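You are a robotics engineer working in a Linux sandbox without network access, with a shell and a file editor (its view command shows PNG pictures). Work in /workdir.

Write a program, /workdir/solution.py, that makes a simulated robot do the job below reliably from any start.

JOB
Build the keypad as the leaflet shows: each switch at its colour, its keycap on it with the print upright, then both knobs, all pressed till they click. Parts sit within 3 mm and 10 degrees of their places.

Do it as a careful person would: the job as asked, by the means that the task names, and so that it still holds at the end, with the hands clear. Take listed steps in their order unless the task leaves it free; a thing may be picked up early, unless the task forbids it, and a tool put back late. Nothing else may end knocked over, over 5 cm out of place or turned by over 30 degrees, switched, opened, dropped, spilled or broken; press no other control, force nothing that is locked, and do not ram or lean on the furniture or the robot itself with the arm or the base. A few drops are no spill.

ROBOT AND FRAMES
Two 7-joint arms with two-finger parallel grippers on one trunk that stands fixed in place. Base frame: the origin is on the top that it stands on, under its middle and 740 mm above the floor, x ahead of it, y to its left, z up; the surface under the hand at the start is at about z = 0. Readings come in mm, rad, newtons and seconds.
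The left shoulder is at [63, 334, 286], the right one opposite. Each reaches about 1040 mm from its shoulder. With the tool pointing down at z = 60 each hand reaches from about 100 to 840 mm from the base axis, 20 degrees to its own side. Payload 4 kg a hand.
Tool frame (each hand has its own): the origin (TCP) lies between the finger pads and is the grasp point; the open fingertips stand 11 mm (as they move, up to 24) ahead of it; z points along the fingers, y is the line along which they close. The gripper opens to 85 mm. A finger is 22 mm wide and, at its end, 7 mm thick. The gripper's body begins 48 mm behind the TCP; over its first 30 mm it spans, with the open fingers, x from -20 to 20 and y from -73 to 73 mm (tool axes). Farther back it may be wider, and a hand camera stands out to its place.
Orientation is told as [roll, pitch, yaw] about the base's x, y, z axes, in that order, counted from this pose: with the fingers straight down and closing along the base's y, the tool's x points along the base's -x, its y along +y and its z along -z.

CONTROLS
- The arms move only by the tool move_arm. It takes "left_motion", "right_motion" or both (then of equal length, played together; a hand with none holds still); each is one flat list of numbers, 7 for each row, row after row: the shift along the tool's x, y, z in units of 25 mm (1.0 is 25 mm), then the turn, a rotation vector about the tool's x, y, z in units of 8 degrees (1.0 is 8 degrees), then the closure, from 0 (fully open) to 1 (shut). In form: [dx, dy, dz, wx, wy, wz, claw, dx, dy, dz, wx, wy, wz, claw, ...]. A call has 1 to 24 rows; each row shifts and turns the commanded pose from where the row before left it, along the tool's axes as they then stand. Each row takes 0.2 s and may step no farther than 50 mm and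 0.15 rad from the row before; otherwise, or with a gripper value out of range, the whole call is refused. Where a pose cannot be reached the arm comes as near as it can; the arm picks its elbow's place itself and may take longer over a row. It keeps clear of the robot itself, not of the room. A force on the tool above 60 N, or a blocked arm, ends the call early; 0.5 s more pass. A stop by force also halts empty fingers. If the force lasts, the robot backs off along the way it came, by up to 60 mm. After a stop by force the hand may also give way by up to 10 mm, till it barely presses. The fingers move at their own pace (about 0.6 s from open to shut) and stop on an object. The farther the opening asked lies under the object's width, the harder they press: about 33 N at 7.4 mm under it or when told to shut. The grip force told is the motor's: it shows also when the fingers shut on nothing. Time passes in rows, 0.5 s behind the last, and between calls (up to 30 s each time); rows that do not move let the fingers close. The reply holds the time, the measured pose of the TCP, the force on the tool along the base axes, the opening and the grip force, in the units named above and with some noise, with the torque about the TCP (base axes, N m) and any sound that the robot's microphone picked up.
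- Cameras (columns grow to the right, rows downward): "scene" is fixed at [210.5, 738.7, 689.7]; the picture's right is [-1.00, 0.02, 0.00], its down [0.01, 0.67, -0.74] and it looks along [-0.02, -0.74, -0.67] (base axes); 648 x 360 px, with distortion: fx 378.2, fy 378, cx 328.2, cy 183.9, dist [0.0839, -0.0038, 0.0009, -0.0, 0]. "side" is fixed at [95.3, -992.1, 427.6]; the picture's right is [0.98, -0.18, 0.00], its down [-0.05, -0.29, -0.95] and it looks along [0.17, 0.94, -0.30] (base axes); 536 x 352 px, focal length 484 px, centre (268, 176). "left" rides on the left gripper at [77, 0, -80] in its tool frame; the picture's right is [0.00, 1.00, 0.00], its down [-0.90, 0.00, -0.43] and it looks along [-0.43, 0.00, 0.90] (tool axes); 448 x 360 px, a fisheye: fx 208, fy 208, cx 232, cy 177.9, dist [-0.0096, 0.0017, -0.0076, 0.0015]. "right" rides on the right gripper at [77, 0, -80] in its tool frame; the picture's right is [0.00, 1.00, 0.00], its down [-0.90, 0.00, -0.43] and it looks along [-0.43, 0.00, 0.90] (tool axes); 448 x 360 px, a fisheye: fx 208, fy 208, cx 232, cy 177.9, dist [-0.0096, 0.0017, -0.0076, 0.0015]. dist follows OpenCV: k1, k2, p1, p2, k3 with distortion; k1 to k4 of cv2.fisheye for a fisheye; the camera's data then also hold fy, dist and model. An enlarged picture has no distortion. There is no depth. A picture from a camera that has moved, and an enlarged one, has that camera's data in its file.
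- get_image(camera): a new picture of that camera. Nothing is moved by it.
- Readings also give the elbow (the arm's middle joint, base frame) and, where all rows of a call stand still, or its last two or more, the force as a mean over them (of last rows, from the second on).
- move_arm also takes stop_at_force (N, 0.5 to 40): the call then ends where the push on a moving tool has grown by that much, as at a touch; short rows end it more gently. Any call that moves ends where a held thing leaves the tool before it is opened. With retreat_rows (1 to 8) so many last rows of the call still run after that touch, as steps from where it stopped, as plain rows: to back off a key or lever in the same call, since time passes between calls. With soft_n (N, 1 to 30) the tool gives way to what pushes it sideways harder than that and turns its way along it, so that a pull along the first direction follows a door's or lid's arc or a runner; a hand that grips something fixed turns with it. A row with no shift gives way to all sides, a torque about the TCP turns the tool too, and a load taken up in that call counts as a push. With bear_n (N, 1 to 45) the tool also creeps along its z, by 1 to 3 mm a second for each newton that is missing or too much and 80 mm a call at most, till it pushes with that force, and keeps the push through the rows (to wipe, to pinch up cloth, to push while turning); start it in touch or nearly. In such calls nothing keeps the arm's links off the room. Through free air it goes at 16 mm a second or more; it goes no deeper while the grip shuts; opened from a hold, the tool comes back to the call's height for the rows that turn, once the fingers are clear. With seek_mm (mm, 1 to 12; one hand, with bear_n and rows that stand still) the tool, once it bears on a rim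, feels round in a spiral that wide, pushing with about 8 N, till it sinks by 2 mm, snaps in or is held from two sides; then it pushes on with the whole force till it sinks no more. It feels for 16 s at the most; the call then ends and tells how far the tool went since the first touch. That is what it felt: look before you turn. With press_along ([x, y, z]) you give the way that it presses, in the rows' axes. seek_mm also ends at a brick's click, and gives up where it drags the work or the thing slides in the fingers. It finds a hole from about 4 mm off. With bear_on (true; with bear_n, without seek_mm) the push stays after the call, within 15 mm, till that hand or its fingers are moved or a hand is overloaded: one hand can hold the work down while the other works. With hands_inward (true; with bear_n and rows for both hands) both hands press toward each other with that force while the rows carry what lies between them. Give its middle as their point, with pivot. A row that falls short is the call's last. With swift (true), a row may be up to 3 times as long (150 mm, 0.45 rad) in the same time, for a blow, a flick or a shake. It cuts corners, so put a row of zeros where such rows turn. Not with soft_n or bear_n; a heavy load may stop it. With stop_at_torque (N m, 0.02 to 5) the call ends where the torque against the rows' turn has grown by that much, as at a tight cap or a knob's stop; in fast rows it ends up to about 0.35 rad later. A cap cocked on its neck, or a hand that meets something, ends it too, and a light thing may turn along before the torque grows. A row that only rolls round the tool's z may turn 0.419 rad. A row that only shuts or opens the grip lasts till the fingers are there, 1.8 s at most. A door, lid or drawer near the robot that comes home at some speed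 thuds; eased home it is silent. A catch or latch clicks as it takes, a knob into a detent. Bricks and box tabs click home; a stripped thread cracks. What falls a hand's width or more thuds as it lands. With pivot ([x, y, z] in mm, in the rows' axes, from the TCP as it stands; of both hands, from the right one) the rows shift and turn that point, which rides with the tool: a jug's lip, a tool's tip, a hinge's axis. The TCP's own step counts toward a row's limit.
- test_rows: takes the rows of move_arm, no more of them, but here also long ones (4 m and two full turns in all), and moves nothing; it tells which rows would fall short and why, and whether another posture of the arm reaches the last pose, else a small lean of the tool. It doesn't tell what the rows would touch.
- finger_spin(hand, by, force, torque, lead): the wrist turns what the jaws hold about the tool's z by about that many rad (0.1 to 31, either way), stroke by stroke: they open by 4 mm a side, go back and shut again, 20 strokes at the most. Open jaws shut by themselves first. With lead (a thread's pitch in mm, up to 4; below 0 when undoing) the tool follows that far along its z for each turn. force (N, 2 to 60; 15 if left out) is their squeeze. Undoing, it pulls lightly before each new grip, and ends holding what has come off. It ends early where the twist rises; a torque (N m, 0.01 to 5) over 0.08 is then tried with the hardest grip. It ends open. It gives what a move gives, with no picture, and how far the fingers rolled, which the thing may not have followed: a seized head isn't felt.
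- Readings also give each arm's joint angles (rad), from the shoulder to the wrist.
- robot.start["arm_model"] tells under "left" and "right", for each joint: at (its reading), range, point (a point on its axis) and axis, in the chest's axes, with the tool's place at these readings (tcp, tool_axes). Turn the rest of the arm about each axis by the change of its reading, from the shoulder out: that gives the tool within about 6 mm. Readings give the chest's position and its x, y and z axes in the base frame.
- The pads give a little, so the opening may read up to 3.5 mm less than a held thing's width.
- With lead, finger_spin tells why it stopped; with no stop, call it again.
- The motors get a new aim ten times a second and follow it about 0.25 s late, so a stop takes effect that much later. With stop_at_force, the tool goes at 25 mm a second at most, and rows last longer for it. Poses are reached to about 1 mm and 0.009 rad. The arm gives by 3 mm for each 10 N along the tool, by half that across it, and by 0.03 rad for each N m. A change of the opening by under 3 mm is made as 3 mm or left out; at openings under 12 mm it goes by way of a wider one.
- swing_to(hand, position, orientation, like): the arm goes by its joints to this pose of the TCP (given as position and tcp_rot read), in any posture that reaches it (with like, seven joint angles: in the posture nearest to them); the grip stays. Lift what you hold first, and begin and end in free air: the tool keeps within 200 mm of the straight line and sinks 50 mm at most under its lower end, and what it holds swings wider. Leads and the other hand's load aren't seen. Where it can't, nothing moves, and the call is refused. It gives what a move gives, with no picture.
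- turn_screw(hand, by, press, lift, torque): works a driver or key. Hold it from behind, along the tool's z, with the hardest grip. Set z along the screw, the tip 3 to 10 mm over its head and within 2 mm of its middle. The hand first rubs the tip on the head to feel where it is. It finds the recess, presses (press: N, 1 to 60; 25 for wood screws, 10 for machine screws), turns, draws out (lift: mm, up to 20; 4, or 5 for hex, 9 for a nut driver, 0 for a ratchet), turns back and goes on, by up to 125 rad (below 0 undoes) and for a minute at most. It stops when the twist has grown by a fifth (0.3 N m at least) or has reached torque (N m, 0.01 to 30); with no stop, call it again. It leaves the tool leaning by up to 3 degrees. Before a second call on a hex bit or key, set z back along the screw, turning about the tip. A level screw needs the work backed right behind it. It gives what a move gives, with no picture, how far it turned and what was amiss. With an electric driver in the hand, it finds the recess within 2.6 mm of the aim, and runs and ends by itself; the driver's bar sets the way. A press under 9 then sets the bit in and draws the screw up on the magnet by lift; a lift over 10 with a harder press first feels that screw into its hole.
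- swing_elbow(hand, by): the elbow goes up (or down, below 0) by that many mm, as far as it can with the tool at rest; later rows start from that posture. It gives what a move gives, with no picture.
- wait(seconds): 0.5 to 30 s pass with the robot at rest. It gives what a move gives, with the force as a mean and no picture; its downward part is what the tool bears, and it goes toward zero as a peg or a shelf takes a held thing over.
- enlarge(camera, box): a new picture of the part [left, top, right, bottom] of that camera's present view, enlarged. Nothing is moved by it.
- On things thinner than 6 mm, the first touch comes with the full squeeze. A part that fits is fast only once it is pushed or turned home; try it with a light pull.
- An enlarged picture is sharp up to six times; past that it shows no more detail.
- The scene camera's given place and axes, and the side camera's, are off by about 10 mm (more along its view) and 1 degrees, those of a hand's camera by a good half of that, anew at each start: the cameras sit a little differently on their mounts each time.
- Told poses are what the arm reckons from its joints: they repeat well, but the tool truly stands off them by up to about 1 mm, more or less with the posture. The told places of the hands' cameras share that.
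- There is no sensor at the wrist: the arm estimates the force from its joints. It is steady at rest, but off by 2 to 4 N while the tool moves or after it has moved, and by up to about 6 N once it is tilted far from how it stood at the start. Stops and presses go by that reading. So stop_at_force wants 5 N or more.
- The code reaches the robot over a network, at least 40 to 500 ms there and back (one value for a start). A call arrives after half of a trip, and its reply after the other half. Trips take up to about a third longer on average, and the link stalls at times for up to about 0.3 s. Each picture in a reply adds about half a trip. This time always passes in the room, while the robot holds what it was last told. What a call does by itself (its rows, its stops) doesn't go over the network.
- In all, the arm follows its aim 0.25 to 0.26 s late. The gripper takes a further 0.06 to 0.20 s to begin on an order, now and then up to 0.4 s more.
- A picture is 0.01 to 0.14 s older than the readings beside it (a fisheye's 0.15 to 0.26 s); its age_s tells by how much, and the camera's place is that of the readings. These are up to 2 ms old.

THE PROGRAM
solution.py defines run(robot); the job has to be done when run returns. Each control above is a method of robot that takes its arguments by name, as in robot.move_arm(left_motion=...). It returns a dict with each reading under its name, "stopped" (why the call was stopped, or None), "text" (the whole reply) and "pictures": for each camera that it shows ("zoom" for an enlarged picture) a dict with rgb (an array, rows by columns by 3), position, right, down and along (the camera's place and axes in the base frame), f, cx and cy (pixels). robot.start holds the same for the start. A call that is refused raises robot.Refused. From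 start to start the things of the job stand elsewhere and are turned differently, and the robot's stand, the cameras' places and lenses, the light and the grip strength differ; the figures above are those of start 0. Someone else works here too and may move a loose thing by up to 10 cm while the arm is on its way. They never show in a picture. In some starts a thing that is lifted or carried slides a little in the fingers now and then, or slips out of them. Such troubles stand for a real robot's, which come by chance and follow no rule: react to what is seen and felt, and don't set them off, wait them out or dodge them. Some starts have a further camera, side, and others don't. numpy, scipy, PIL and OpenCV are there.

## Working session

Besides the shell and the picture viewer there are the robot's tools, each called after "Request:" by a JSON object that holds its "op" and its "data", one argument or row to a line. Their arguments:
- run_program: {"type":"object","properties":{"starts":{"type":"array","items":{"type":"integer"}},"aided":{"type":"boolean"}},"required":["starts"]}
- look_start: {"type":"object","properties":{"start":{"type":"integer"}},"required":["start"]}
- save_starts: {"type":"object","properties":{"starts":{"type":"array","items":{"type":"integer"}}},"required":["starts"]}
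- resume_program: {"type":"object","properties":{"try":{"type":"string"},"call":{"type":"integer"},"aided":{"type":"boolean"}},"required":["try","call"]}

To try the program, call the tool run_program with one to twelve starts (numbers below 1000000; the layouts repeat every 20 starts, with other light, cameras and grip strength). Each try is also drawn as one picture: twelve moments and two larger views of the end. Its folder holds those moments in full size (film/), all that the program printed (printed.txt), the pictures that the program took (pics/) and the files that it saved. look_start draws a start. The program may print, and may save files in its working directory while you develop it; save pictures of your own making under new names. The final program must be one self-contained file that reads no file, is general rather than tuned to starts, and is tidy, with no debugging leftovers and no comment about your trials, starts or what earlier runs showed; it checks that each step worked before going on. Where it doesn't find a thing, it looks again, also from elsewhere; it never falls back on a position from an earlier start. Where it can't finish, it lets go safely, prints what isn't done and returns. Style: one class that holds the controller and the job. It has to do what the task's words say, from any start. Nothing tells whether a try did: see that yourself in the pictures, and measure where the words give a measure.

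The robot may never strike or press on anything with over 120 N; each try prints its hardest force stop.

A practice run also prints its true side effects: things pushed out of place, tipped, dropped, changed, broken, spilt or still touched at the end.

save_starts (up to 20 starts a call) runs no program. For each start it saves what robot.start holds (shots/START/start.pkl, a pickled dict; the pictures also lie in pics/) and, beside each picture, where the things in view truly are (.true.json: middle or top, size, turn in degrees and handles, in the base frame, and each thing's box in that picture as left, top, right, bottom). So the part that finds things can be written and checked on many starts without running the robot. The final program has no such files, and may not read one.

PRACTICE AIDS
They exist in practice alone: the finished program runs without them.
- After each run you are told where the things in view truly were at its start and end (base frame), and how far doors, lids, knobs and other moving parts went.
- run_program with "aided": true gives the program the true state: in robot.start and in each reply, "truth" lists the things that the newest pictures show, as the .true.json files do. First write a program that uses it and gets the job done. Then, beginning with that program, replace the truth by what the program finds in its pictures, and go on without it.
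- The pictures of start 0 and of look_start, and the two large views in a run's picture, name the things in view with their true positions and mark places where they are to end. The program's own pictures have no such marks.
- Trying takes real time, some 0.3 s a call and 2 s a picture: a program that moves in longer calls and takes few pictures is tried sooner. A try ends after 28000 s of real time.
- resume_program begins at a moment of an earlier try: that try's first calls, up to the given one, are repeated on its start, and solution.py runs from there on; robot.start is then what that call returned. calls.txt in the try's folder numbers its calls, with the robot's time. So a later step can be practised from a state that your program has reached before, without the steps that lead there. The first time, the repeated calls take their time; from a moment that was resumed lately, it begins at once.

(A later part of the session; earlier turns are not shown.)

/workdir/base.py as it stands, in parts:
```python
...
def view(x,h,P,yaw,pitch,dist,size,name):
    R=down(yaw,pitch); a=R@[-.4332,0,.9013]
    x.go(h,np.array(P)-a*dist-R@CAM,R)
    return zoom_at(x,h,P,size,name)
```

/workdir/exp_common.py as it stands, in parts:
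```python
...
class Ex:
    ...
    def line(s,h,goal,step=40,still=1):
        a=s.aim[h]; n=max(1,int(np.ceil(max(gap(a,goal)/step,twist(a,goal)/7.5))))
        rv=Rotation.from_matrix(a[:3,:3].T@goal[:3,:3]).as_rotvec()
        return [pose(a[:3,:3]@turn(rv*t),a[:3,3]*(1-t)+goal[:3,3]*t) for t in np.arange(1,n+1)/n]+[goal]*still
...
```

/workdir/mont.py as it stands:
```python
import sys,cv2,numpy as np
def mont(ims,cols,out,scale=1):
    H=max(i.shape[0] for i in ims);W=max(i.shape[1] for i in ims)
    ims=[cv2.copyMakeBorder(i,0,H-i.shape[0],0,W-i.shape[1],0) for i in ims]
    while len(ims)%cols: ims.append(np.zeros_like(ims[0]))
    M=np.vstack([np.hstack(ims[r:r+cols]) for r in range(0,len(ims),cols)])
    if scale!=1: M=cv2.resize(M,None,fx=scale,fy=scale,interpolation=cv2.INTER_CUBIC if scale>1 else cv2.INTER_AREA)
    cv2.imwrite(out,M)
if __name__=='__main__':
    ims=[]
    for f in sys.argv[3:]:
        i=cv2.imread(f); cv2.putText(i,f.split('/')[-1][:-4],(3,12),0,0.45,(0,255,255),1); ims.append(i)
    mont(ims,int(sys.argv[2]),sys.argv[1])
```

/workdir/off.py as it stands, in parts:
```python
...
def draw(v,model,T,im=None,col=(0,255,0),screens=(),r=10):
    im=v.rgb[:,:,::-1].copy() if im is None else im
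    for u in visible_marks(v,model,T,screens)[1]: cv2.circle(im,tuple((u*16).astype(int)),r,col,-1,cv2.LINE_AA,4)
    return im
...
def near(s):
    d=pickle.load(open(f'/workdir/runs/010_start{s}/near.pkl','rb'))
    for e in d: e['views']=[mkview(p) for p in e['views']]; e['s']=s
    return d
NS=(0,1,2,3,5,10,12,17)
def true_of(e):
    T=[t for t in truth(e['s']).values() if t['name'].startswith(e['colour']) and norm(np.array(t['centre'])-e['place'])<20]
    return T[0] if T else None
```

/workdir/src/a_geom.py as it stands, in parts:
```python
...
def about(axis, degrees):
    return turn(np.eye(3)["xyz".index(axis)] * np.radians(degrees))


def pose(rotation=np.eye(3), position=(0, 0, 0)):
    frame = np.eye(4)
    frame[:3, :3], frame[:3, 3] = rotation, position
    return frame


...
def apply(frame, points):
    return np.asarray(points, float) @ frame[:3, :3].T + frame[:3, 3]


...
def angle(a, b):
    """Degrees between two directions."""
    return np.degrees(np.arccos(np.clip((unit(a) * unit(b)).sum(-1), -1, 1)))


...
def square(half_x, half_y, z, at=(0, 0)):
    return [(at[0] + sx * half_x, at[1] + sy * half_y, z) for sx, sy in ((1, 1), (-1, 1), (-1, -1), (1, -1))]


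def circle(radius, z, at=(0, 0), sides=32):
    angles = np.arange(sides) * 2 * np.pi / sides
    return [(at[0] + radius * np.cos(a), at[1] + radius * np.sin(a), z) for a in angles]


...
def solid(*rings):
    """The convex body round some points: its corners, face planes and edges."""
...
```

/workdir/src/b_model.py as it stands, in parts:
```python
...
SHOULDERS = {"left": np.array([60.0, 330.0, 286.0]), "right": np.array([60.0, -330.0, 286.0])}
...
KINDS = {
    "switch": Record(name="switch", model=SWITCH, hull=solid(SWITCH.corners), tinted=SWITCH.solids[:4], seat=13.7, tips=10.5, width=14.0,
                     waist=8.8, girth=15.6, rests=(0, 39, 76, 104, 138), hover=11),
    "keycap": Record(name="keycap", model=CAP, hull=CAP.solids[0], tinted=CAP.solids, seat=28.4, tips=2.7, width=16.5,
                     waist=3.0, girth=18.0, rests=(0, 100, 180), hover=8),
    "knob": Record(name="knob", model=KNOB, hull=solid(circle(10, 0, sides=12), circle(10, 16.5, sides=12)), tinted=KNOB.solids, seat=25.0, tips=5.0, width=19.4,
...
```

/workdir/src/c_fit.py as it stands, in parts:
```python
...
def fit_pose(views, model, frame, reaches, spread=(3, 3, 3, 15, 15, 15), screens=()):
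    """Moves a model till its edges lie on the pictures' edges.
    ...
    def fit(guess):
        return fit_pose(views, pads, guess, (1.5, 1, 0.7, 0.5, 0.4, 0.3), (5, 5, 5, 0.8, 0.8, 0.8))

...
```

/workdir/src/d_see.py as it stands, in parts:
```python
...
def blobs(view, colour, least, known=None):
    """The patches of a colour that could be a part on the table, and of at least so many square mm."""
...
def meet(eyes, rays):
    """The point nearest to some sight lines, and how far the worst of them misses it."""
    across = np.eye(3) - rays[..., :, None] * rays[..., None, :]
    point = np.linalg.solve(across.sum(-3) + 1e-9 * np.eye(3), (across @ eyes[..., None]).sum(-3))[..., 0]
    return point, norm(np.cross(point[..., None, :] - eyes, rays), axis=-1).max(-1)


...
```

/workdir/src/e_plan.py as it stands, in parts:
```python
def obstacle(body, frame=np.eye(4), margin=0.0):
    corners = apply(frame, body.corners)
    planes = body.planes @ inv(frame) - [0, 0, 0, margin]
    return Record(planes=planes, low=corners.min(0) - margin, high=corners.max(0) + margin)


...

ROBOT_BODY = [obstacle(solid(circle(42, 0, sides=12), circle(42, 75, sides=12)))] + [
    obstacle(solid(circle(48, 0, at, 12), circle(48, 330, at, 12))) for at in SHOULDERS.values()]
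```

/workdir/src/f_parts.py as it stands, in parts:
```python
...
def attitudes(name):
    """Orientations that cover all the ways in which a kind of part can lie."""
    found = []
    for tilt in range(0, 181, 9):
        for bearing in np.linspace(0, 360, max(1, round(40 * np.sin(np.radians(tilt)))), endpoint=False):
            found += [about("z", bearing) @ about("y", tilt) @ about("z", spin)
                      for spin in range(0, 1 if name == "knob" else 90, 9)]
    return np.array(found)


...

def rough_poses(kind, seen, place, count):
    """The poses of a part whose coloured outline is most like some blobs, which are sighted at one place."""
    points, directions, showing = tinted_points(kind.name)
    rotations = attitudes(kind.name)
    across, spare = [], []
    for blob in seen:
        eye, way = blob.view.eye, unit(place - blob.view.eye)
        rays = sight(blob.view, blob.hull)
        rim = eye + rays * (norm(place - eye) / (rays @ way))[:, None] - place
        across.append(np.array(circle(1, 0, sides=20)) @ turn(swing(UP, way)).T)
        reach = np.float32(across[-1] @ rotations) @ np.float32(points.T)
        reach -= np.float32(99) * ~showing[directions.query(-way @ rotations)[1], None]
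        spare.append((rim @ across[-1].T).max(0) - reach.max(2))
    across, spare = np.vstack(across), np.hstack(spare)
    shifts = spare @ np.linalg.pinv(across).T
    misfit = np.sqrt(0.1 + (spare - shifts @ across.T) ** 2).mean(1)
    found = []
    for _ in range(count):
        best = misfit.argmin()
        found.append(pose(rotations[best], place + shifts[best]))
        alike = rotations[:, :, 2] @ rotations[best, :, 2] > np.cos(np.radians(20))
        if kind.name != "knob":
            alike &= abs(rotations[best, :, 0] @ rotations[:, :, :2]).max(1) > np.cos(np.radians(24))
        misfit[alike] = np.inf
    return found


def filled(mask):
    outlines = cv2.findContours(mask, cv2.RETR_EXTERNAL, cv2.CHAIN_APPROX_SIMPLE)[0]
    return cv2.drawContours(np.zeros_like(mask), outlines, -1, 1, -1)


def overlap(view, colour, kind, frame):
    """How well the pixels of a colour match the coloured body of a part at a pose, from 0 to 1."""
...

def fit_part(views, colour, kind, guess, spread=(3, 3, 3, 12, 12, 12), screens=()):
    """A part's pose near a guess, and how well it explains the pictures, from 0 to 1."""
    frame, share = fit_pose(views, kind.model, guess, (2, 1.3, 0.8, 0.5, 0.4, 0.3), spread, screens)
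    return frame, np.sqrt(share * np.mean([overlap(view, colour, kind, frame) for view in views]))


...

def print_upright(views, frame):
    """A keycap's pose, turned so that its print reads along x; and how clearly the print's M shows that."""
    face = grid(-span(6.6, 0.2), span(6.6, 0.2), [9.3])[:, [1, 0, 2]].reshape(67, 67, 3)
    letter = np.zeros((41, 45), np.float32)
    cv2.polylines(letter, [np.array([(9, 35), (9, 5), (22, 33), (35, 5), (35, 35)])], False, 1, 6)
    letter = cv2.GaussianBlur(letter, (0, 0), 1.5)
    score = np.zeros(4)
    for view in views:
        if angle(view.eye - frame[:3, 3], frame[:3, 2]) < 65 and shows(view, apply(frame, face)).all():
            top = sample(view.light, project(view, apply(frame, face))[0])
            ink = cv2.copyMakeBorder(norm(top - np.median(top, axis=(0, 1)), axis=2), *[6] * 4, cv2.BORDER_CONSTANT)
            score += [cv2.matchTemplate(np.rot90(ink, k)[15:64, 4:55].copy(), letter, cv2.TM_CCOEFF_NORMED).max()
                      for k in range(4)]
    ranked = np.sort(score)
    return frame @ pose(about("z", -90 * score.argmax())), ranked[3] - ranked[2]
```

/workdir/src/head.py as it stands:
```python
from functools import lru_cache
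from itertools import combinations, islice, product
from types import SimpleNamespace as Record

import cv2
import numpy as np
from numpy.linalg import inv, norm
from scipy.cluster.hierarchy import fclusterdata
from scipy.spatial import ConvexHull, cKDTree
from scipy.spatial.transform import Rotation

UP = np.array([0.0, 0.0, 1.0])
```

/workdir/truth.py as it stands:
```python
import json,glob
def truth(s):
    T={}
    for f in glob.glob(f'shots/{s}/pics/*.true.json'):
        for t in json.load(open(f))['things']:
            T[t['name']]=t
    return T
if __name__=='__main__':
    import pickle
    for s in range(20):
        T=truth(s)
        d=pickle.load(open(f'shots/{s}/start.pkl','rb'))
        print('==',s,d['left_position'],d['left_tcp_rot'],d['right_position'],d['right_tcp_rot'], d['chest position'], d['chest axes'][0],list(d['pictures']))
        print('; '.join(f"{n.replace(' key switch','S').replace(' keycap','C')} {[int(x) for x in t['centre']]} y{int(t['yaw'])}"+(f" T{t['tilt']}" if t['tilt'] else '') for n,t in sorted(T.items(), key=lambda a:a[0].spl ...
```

View /workdir/v/m.png

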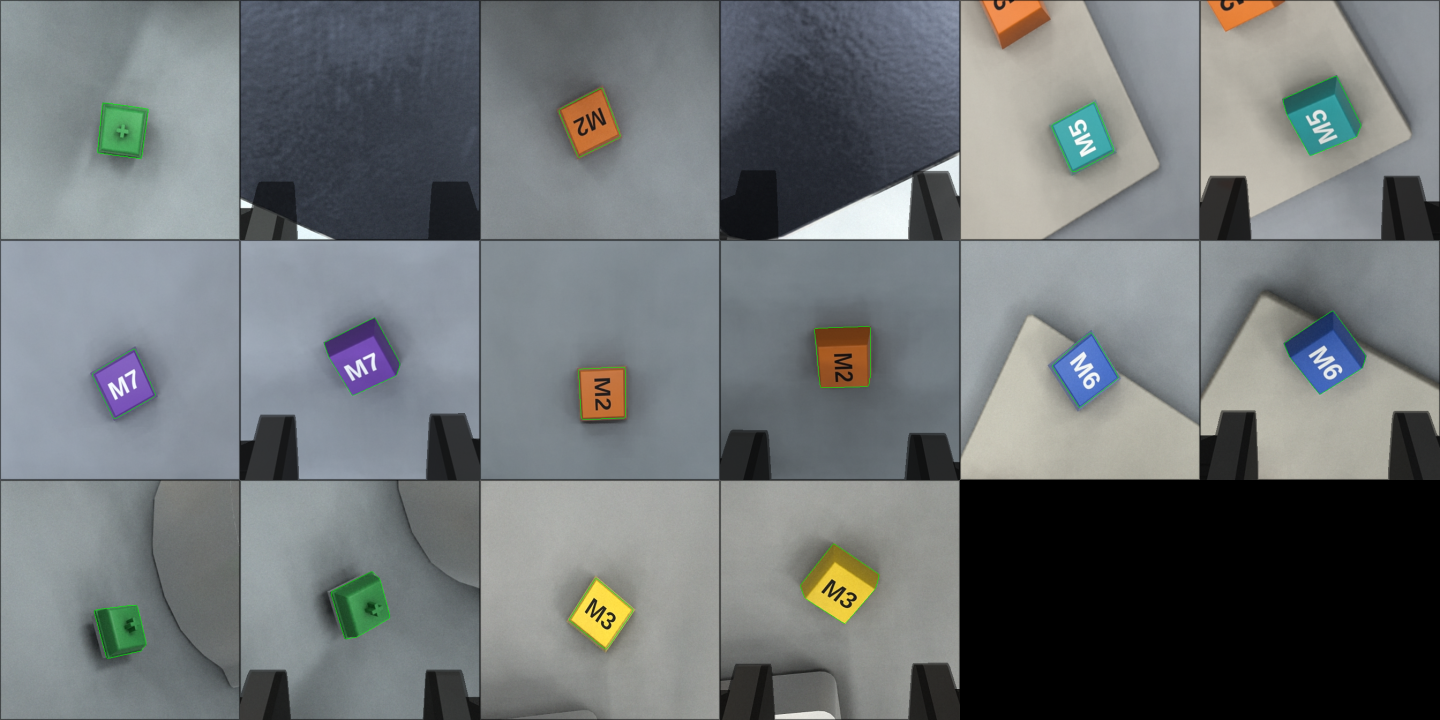

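```bash
cd /workdir && python - <<'P'
import cv2,glob
from mont import mont
fs=['shots/0/pics/000_side.png','shots/0/pics/000_scene.png','shots/10/pics/000_scene.png']+sorted(glob.glob('shots/*/pics/000_side.png'))[2:5]
print(fs)
mont([cv2.imread(f) for f in fs],3,'v/m.png')
P
cat runs/010_start10/log.txt | grep -n -B1 -A1 "102" | cut -c1-200; ls runs/010_start10/film | head -30
```

```text
['shots/0/pics/000_side.png', 'shots/0/pics/000_scene.png', 'shots/10/pics/000_scene.png', 'shots/10/pics/000_side.png', 'shots/11/pics/000_side.png', 'shots/12/pics/000_side.png']
19-test_rows right hand would fall short: row 5 (row 5: the arm would meet the robot's body; short by 32.0 mm and 0.0 rad; no clear posture reaches the last pose from here; it does with the tool turne
20:orange [102. -24.  12.] 1.0 right True 3.5
21-purple [ 245. -101.   12.] 1.0 right True 1.5
00_0s.png
01_21s.png
02_38s.png
03_48s.png
04_65s.png
05_83s.png
06_99s.png
07_117s.png
08_137s.png
09_154s.png
10_184s.png
11_209s.png
```

View /workdir/v/m.png

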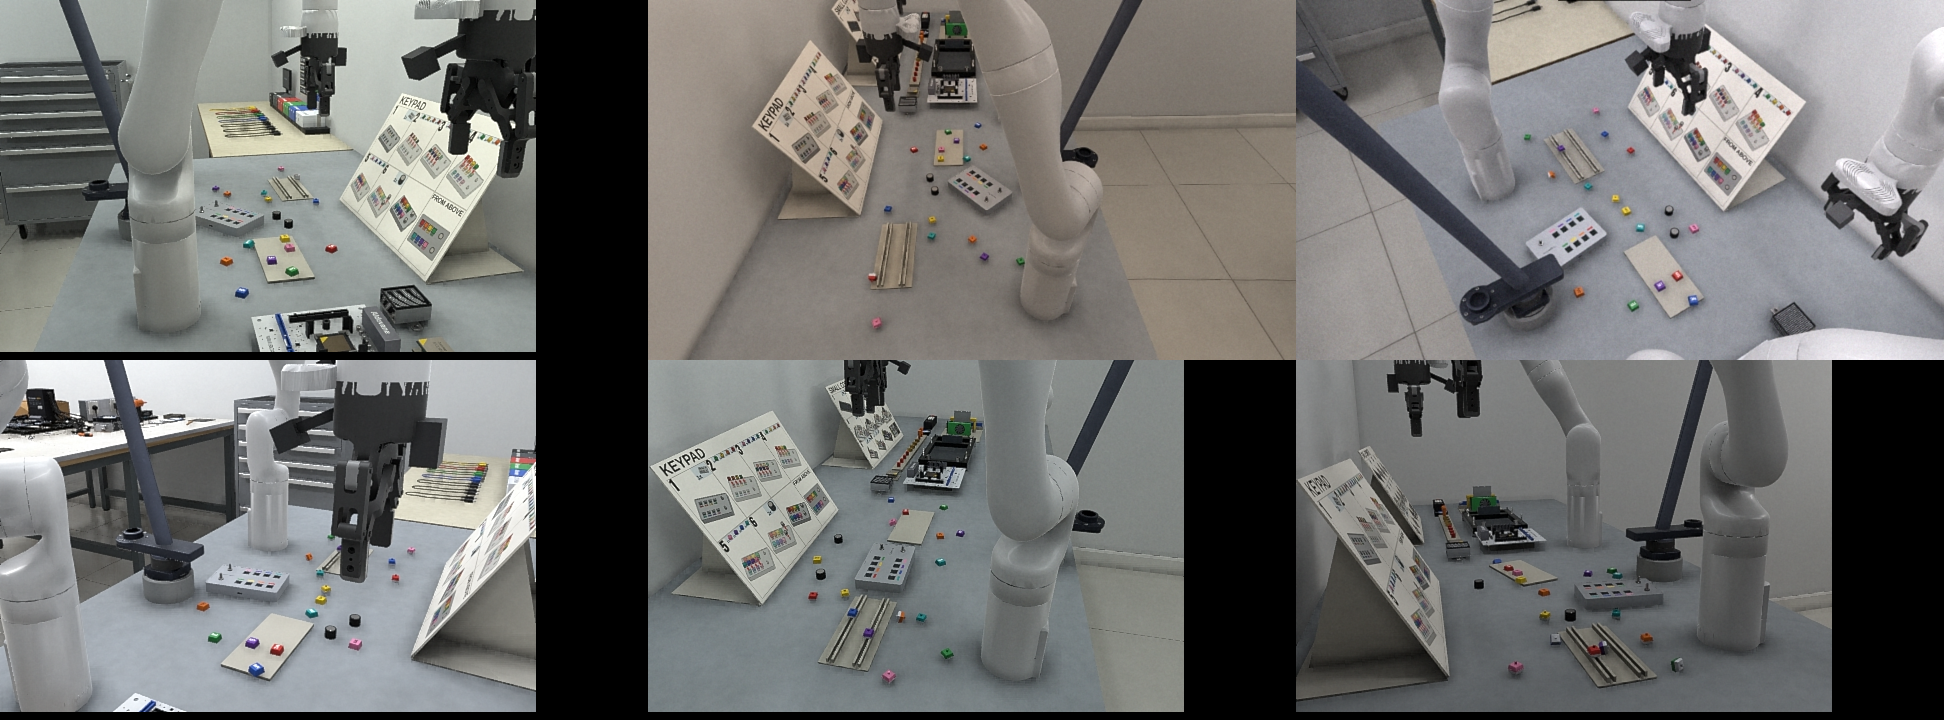

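```bash
cd /workdir && cat > t3.py <<'P'
from off import *
import json
ims=[]
B=[solid(circle(48,0,sides=12),circle(48,100,sides=12)),solid(square(95,32,88,(-10,0)),square(95,32,125,(-10,0))),solid(circle(24,120,(-5,0),8),circle(24,700,(-170,0),8))]
for s,c in ((10,'side'),(10,'scene'),(12,'side'),(5,'scene'),(13,'scene'),(13,'side'),(7,'scene'),(18,'scene')):
    d=pickle.load(open(f'shots/{s}/start.pkl','rb'))['pictures']
    if c not in d: continue
    p=d[c]; cam=pose(np.array([p['right'],p['down'],p['along']]).T,p['position'])
    def pr(X):
        return cv2.projectPoints(apply(inv(cam),X),np.zeros(3),np.zeros(3),np.array([[p['f'],0,p['cx']],[0,p['f'],p['cy']],[0,0,1.]]),np.array(p.get('dist',[0]*5),float))[0][:,0]
    u=pr(np.array([[0,0,90.]]))[0]; k=3.0; M=np.float32([[k,0,200-k*u[0]],[0,k,200-k*u[1]]]); im=cv2.warpAffine(p['rgb'][:,:,::-1],M,(400,400),flags=cv2.INTER_CUBIC)
    for b in B:
        for e in b.edges:
            q=(pr(np.array(e[:2]))-u)*k+200; cv2.line(im,*[tuple(map(int,x)) for x in q],(0,255,0),1)
    ims.append(im)
mont(ims,4,'v/m.png')
P
python t3.py
```

```text
(no output)
```

View /workdir/v/m.png

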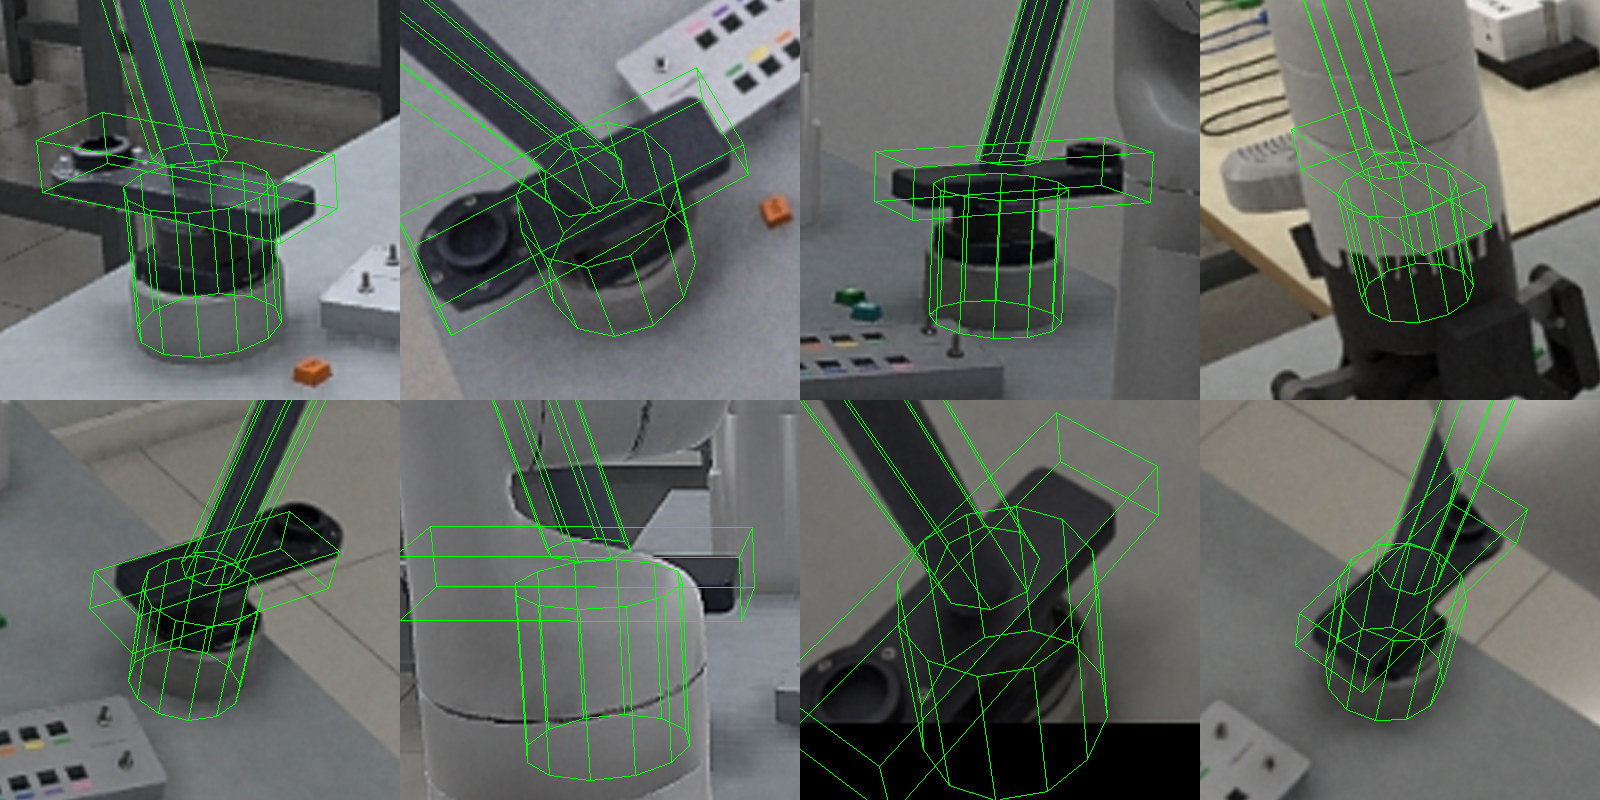

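```bash
cd /workdir && python - <<'P'
t=open('/workdir/src/e_plan.py').read()
t=t[:t.index('ROBOT_BODY = ')]+'''ROBOT_BODY = [obstacle(solid(*rings)) for rings in (
    [circle(48, 0, sides=12), circle(48, 90, sides=12)],
    [square(95, 27, 88, (-17, 0)), square(95, 27, 113, (-17, 0))],
    [circle(22, 110, (-3, 0), 8), circle(22, 700, (-170, 0), 8)],
    *([circle(48, 0, at, 12), circle(48, 330, at, 12)] for at in SHOULDERS.values()))]
'''
open('/workdir/src/e_plan.py','w').write(t)
P
cat > t3.py <<'P'
from off import *
ims=[]
for s,c,xy in ((1,'teal',(293,86)),(3,'orange',(113,-71)),(10,'blue',(282,-162)),(5,'yellow',(595,-46))):
    for e in near(s):
        if e['colour']==c and norm(e['place'][:2]-xy)<15:
            t=true_of(e); V=e['views']; kind=KINDS['keycap']
            seen=[min(blobs(v,c,20),key=lambda b:norm(b.place-e['place']),default=None) for v in V]
            place,miss=meet(np.array([b.view.eye for b in seen]),np.array([b.ray for b in seen])); print(s,c,place,miss)
            G=[pose(about('z',t['yaw']),np.array(t['centre'])-[0,0,5])]+rough_poses(kind,seen,place,4)
            for g in G:
                F,sh=fit_pose(V,kind.model,g,(2,1.3,.8,.5,.4,.3),(3,3,3,12,12,12))
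                print('  ',round(angle(g[:3,2],UP)),round(angle(F[:3,2],UP),1),F[:3,3],round(sh,2),np.round([overlap(v,c,kind,F) for v in V],2))
                ims.append(np.hstack([cv2.resize(draw(v,kind.model,F)[104:344,104:344],(160,160),interpolation=cv2.INTER_AREA) for v in V]))
mont(ims,5,'v/m.png')
P
python t3.py
```

```text
1 teal [293.03  85.96   9.49] 0.18546080503237036
   0 0.8 [293.23  86.15   6.39] 0.8 [0.86 0.98]
   117 123.2 [291.86  82.9   12.33] 0.46 [0.84 0.95]
   63 61.8 [293.4   89.29   7.63] 0.5 [0.89 0.91]
   135 132.0 [292.    83.8   12.14] 0.48 [0.82 0.95]
   54 58.1 [293.52  89.62   5.96] 0.4 [0.89 0.91]
3 orange [113.35 -70.62   5.03] 0.02404333797386883
   0 0.5 [112.94 -70.61   1.21] 0.89 [0.87 0.94]
   117 113.9 [117.09 -70.12   7.54] 0.6 [0.84 0.91]
   63 66.0 [109.27 -70.76   2.31] 0.58 [0.86 0.92]
   135 135.7 [114.64 -70.33   6.18] 0.54 [0.82 0.88]
   45 51.7 [110.01 -70.76   1.59] 0.58 [0.88 0.93]
10 blue [ 282.24 -162.52    9.94] 0.10202890681539466
   0 1.1 [ 282.13 -162.06    6.54] 0.89 [0.84 0.98]
   117 116.2 [ 285.38 -163.82   10.69] 0.46 [0.85 0.92]
   63 63.7 [ 278.33 -161.36    6.31] 0.48 [0.89 0.87]
   126 126.4 [ 281.41 -164.93   10.46] 0.51 [0.82 0.91]
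   54 56.6 [ 283.4  -159.28    6.2 ] 0.49 [0.9  0.89]
5 yellow [594.56 -46.29   3.28] 0.07555551587460804
   0 0.3 [594.29 -46.24   0.06] 0.89 [0.88 0.99]
   54 57.0 [592.03 -44.61   1.14] 0.53 [0.9  0.91]
   117 119.9 [597.48 -47.84   5.77] 0.47 [0.86 0.92]
   135 132.4 [596.45 -46.83   5.78] 0.46 [0.82 0.94]
   135 130.0 [596.54 -48.34   6.48] 0.52 [0.87 0.89]
```

View /workdir/v/m.png

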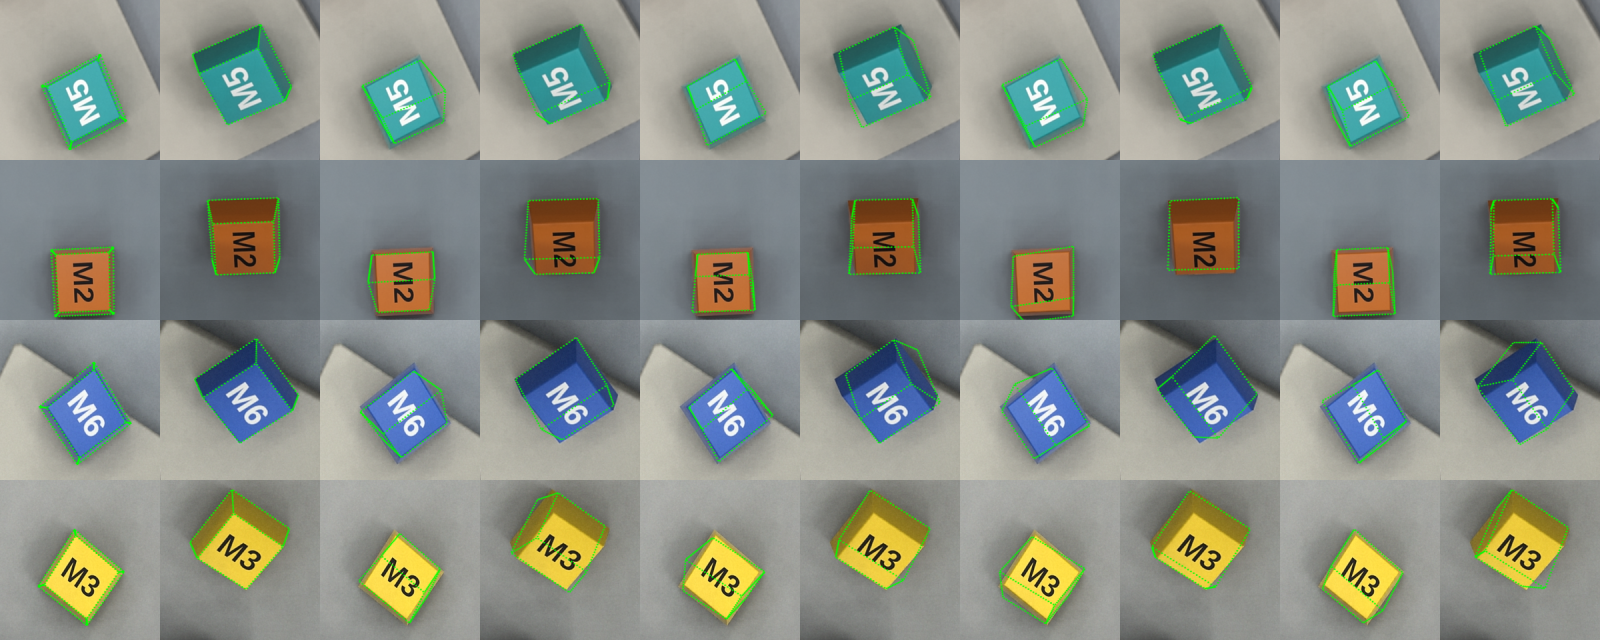

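```bash
cd /workdir && python - <<'P'
t=open('/workdir/src/f_parts.py').read()
a=t.index("    found = []\n    for _ in range(count):"); b=t.index("def filled")
t=t[:a]+'''    bands = np.digitize(angle(rotations[:, :, 2], UP), (4, 22, 40, 65, 94, 120, 150))
    return [pose(rotations[best], place + shifts[best])
            for best in (np.where(bands == band, misfit, np.inf).argmin() for band in range(8))]


'''+t[b:]
t=t.replace("def rough_poses(kind, seen, place, count):","def rough_poses(kind, seen, place):").replace('"""The poses of a part whose coloured outline is most like some blobs, which are sighted at one place."""','"""For each range of tilts, the pose of a part whose coloured outline is most like some blobs."""')
a=t.index("def fit_part"); b=t.index("def print_upright")
t=t[:a]+'''def is_upright(frame):
    return angle(frame[:3, 2], UP) < 2.5


def fit_part(views, colour, kind, guess, sway=12):
    """A part's pose near a guess, and how well it explains the pictures, from 0 to 1. What stands upright stays so."""
    lean = 0.05 if is_upright(guess) else sway
    frame, share = fit_pose(views, kind.model, guess, (2, 1.3, 0.8, 0.5, 0.4, 0.3), (3, 3, 3, lean, lean, sway))
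    return frame, np.sqrt(share * np.mean([overlap(view, colour, kind, frame) for view in views]))


def identify(colour, seen):
    """What part some blobs from different sides show: its kind and pose, and how sure that is."""
    place, _ = meet(np.array([blob.view.eye for blob in seen]), np.array([blob.ray for blob in seen]))
    views = [blob.view for blob in seen]
    fits = [(kind, *fit_part(views, colour, kind, guess), is_upright(guess))
            for kind in kinds_of(colour) for guess in rough_poses(kind, seen, place)]
    fits = [(kind, *fit_part(views, colour, kind, frame), upright)
            for kind, frame, sureness, upright in sorted(fits, key=lambda fit: -fit[2] - 0.1 * fit[3])[:4]]
    return max(fits, key=lambda fit: fit[2] + 0.06 * fit[3])[:3]


'''+t[b:]
open('/workdir/src/f_parts.py','w').write(t)
P
python t2.py | cut -c1-140 | grep -v "no blob" | head -80
```

```text
1 black knob q0.07  tilt 0.0 low 68.6 None 0.3
2 black knob q0.18  tilt 0.0 low 11.9 None 0.3
3 yellow switch q0.72  tilt 132.0 low 0.3 ('yellow key switch', 138, array([ 0.1, -1. ,  0.5]), np.float64(0.9), np.True_) 0.7
12 green switch q0.72  tilt 103.7 low -1.4 ('green key switch', 104, array([-0.8,  0.9, -1.5]), np.float64(1.4), np.False_) 0.7
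12 black knob q0.18  tilt 0.0 low -15.2 None 0.3
12 black knob q0.00  tilt 0.0 low -47.0 None 0.3
12 blue switch q0.68  tilt 137.6 low 0.1 ('blue key switch', 138, array([0.9, 0.8, 0.5]), np.float64(-3.9), False) 0.7
17 black knob q0.14  tilt 0.0 low 27.7 None 0.3
```

```bash
cd /workdir && cat > t3.py <<'P'
from off import *
W={}
for s in NS:
    R=[];Z={'left':[],'right':[]};Q=[];M=[]
    for e in near(s):
        c=e['colour']
        seen=[min(blobs(v,c,20),key=lambda b:norm(b.place-e['place']),default=None) for v in e['views']]
        if None in seen: continue
        kind,F,q=identify(c,seen)
        if q<.5: continue
        if kind.name=='keycap': F,m=print_upright(e['views'],F); M.append(m)
        Q.append(q); R.append((c,kind.name,F))
        if is_upright(F) and F[2,3]<3: Z[e['views'][0].arm.side].append(round(float(F[2,3]),1))
    W[s]=R; print(s,len(R),'q %.2f..%.2f'%(min(Q),max(Q)),'m %.2f'%min(M),Z)
pickle.dump(W,open('v/worlds.pkl','wb'))
P
python t3.py
```

```text
0 18 q 0.82..0.95 m 0.38 {'left': [0.6, -0.3, -0.4, -0.1, 0.5, 0.5, 0.4], 'right': [0.6, 0.7, 0.5, 0.3, 1.3]}
1 17 q 0.78..0.93 m 0.37 {'left': [0.7, 0.1, 0.2, -0.0, 0.2, 0.8, -0.4, 0.4, 0.5, 0.7], 'right': [0.9, 0.8]}
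2 18 q 0.77..0.95 m 0.25 {'left': [-0.4, 1.6, -0.6, -0.9, -0.3, -0.4, 0.3, 0.8, 0.2, 1.0], 'right': [1.8, 0.2, 1.3]}
3 18 q 0.72..0.92 m 0.36 {'left': [1.5, -0.0, -0.9, -0.8, -1.2, -1.4], 'right': [-0.0, 1.3, 0.5, -0.3, -0.3]}
5 17 q 0.79..0.93 m 0.37 {'left': [0.2, 0.3], 'right': [0.1, 0.6, 0.5, 0.6, 0.2, -0.3, 1.5]}
10 17 q 0.81..0.90 m 0.37 {'left': [-0.5, 0.5, -0.6, 0.1, 0.5, -0.1, 0.9, -0.6, 0.1, 0.5], 'right': [0.2, 0.4]}
12 18 q 0.68..0.91 m 0.37 {'left': [0.3, 0.9, 0.1, 0.7, 0.8, 2.2], 'right': [0.9, -0.2, 0.6, 0.3]}
17 18 q 0.81..0.91 m 0.36 {'left': [-0.9, -0.1, -0.8, 0.2, 0.3, -0.7], 'right': [0.8, 0.5, 0.3]}
```

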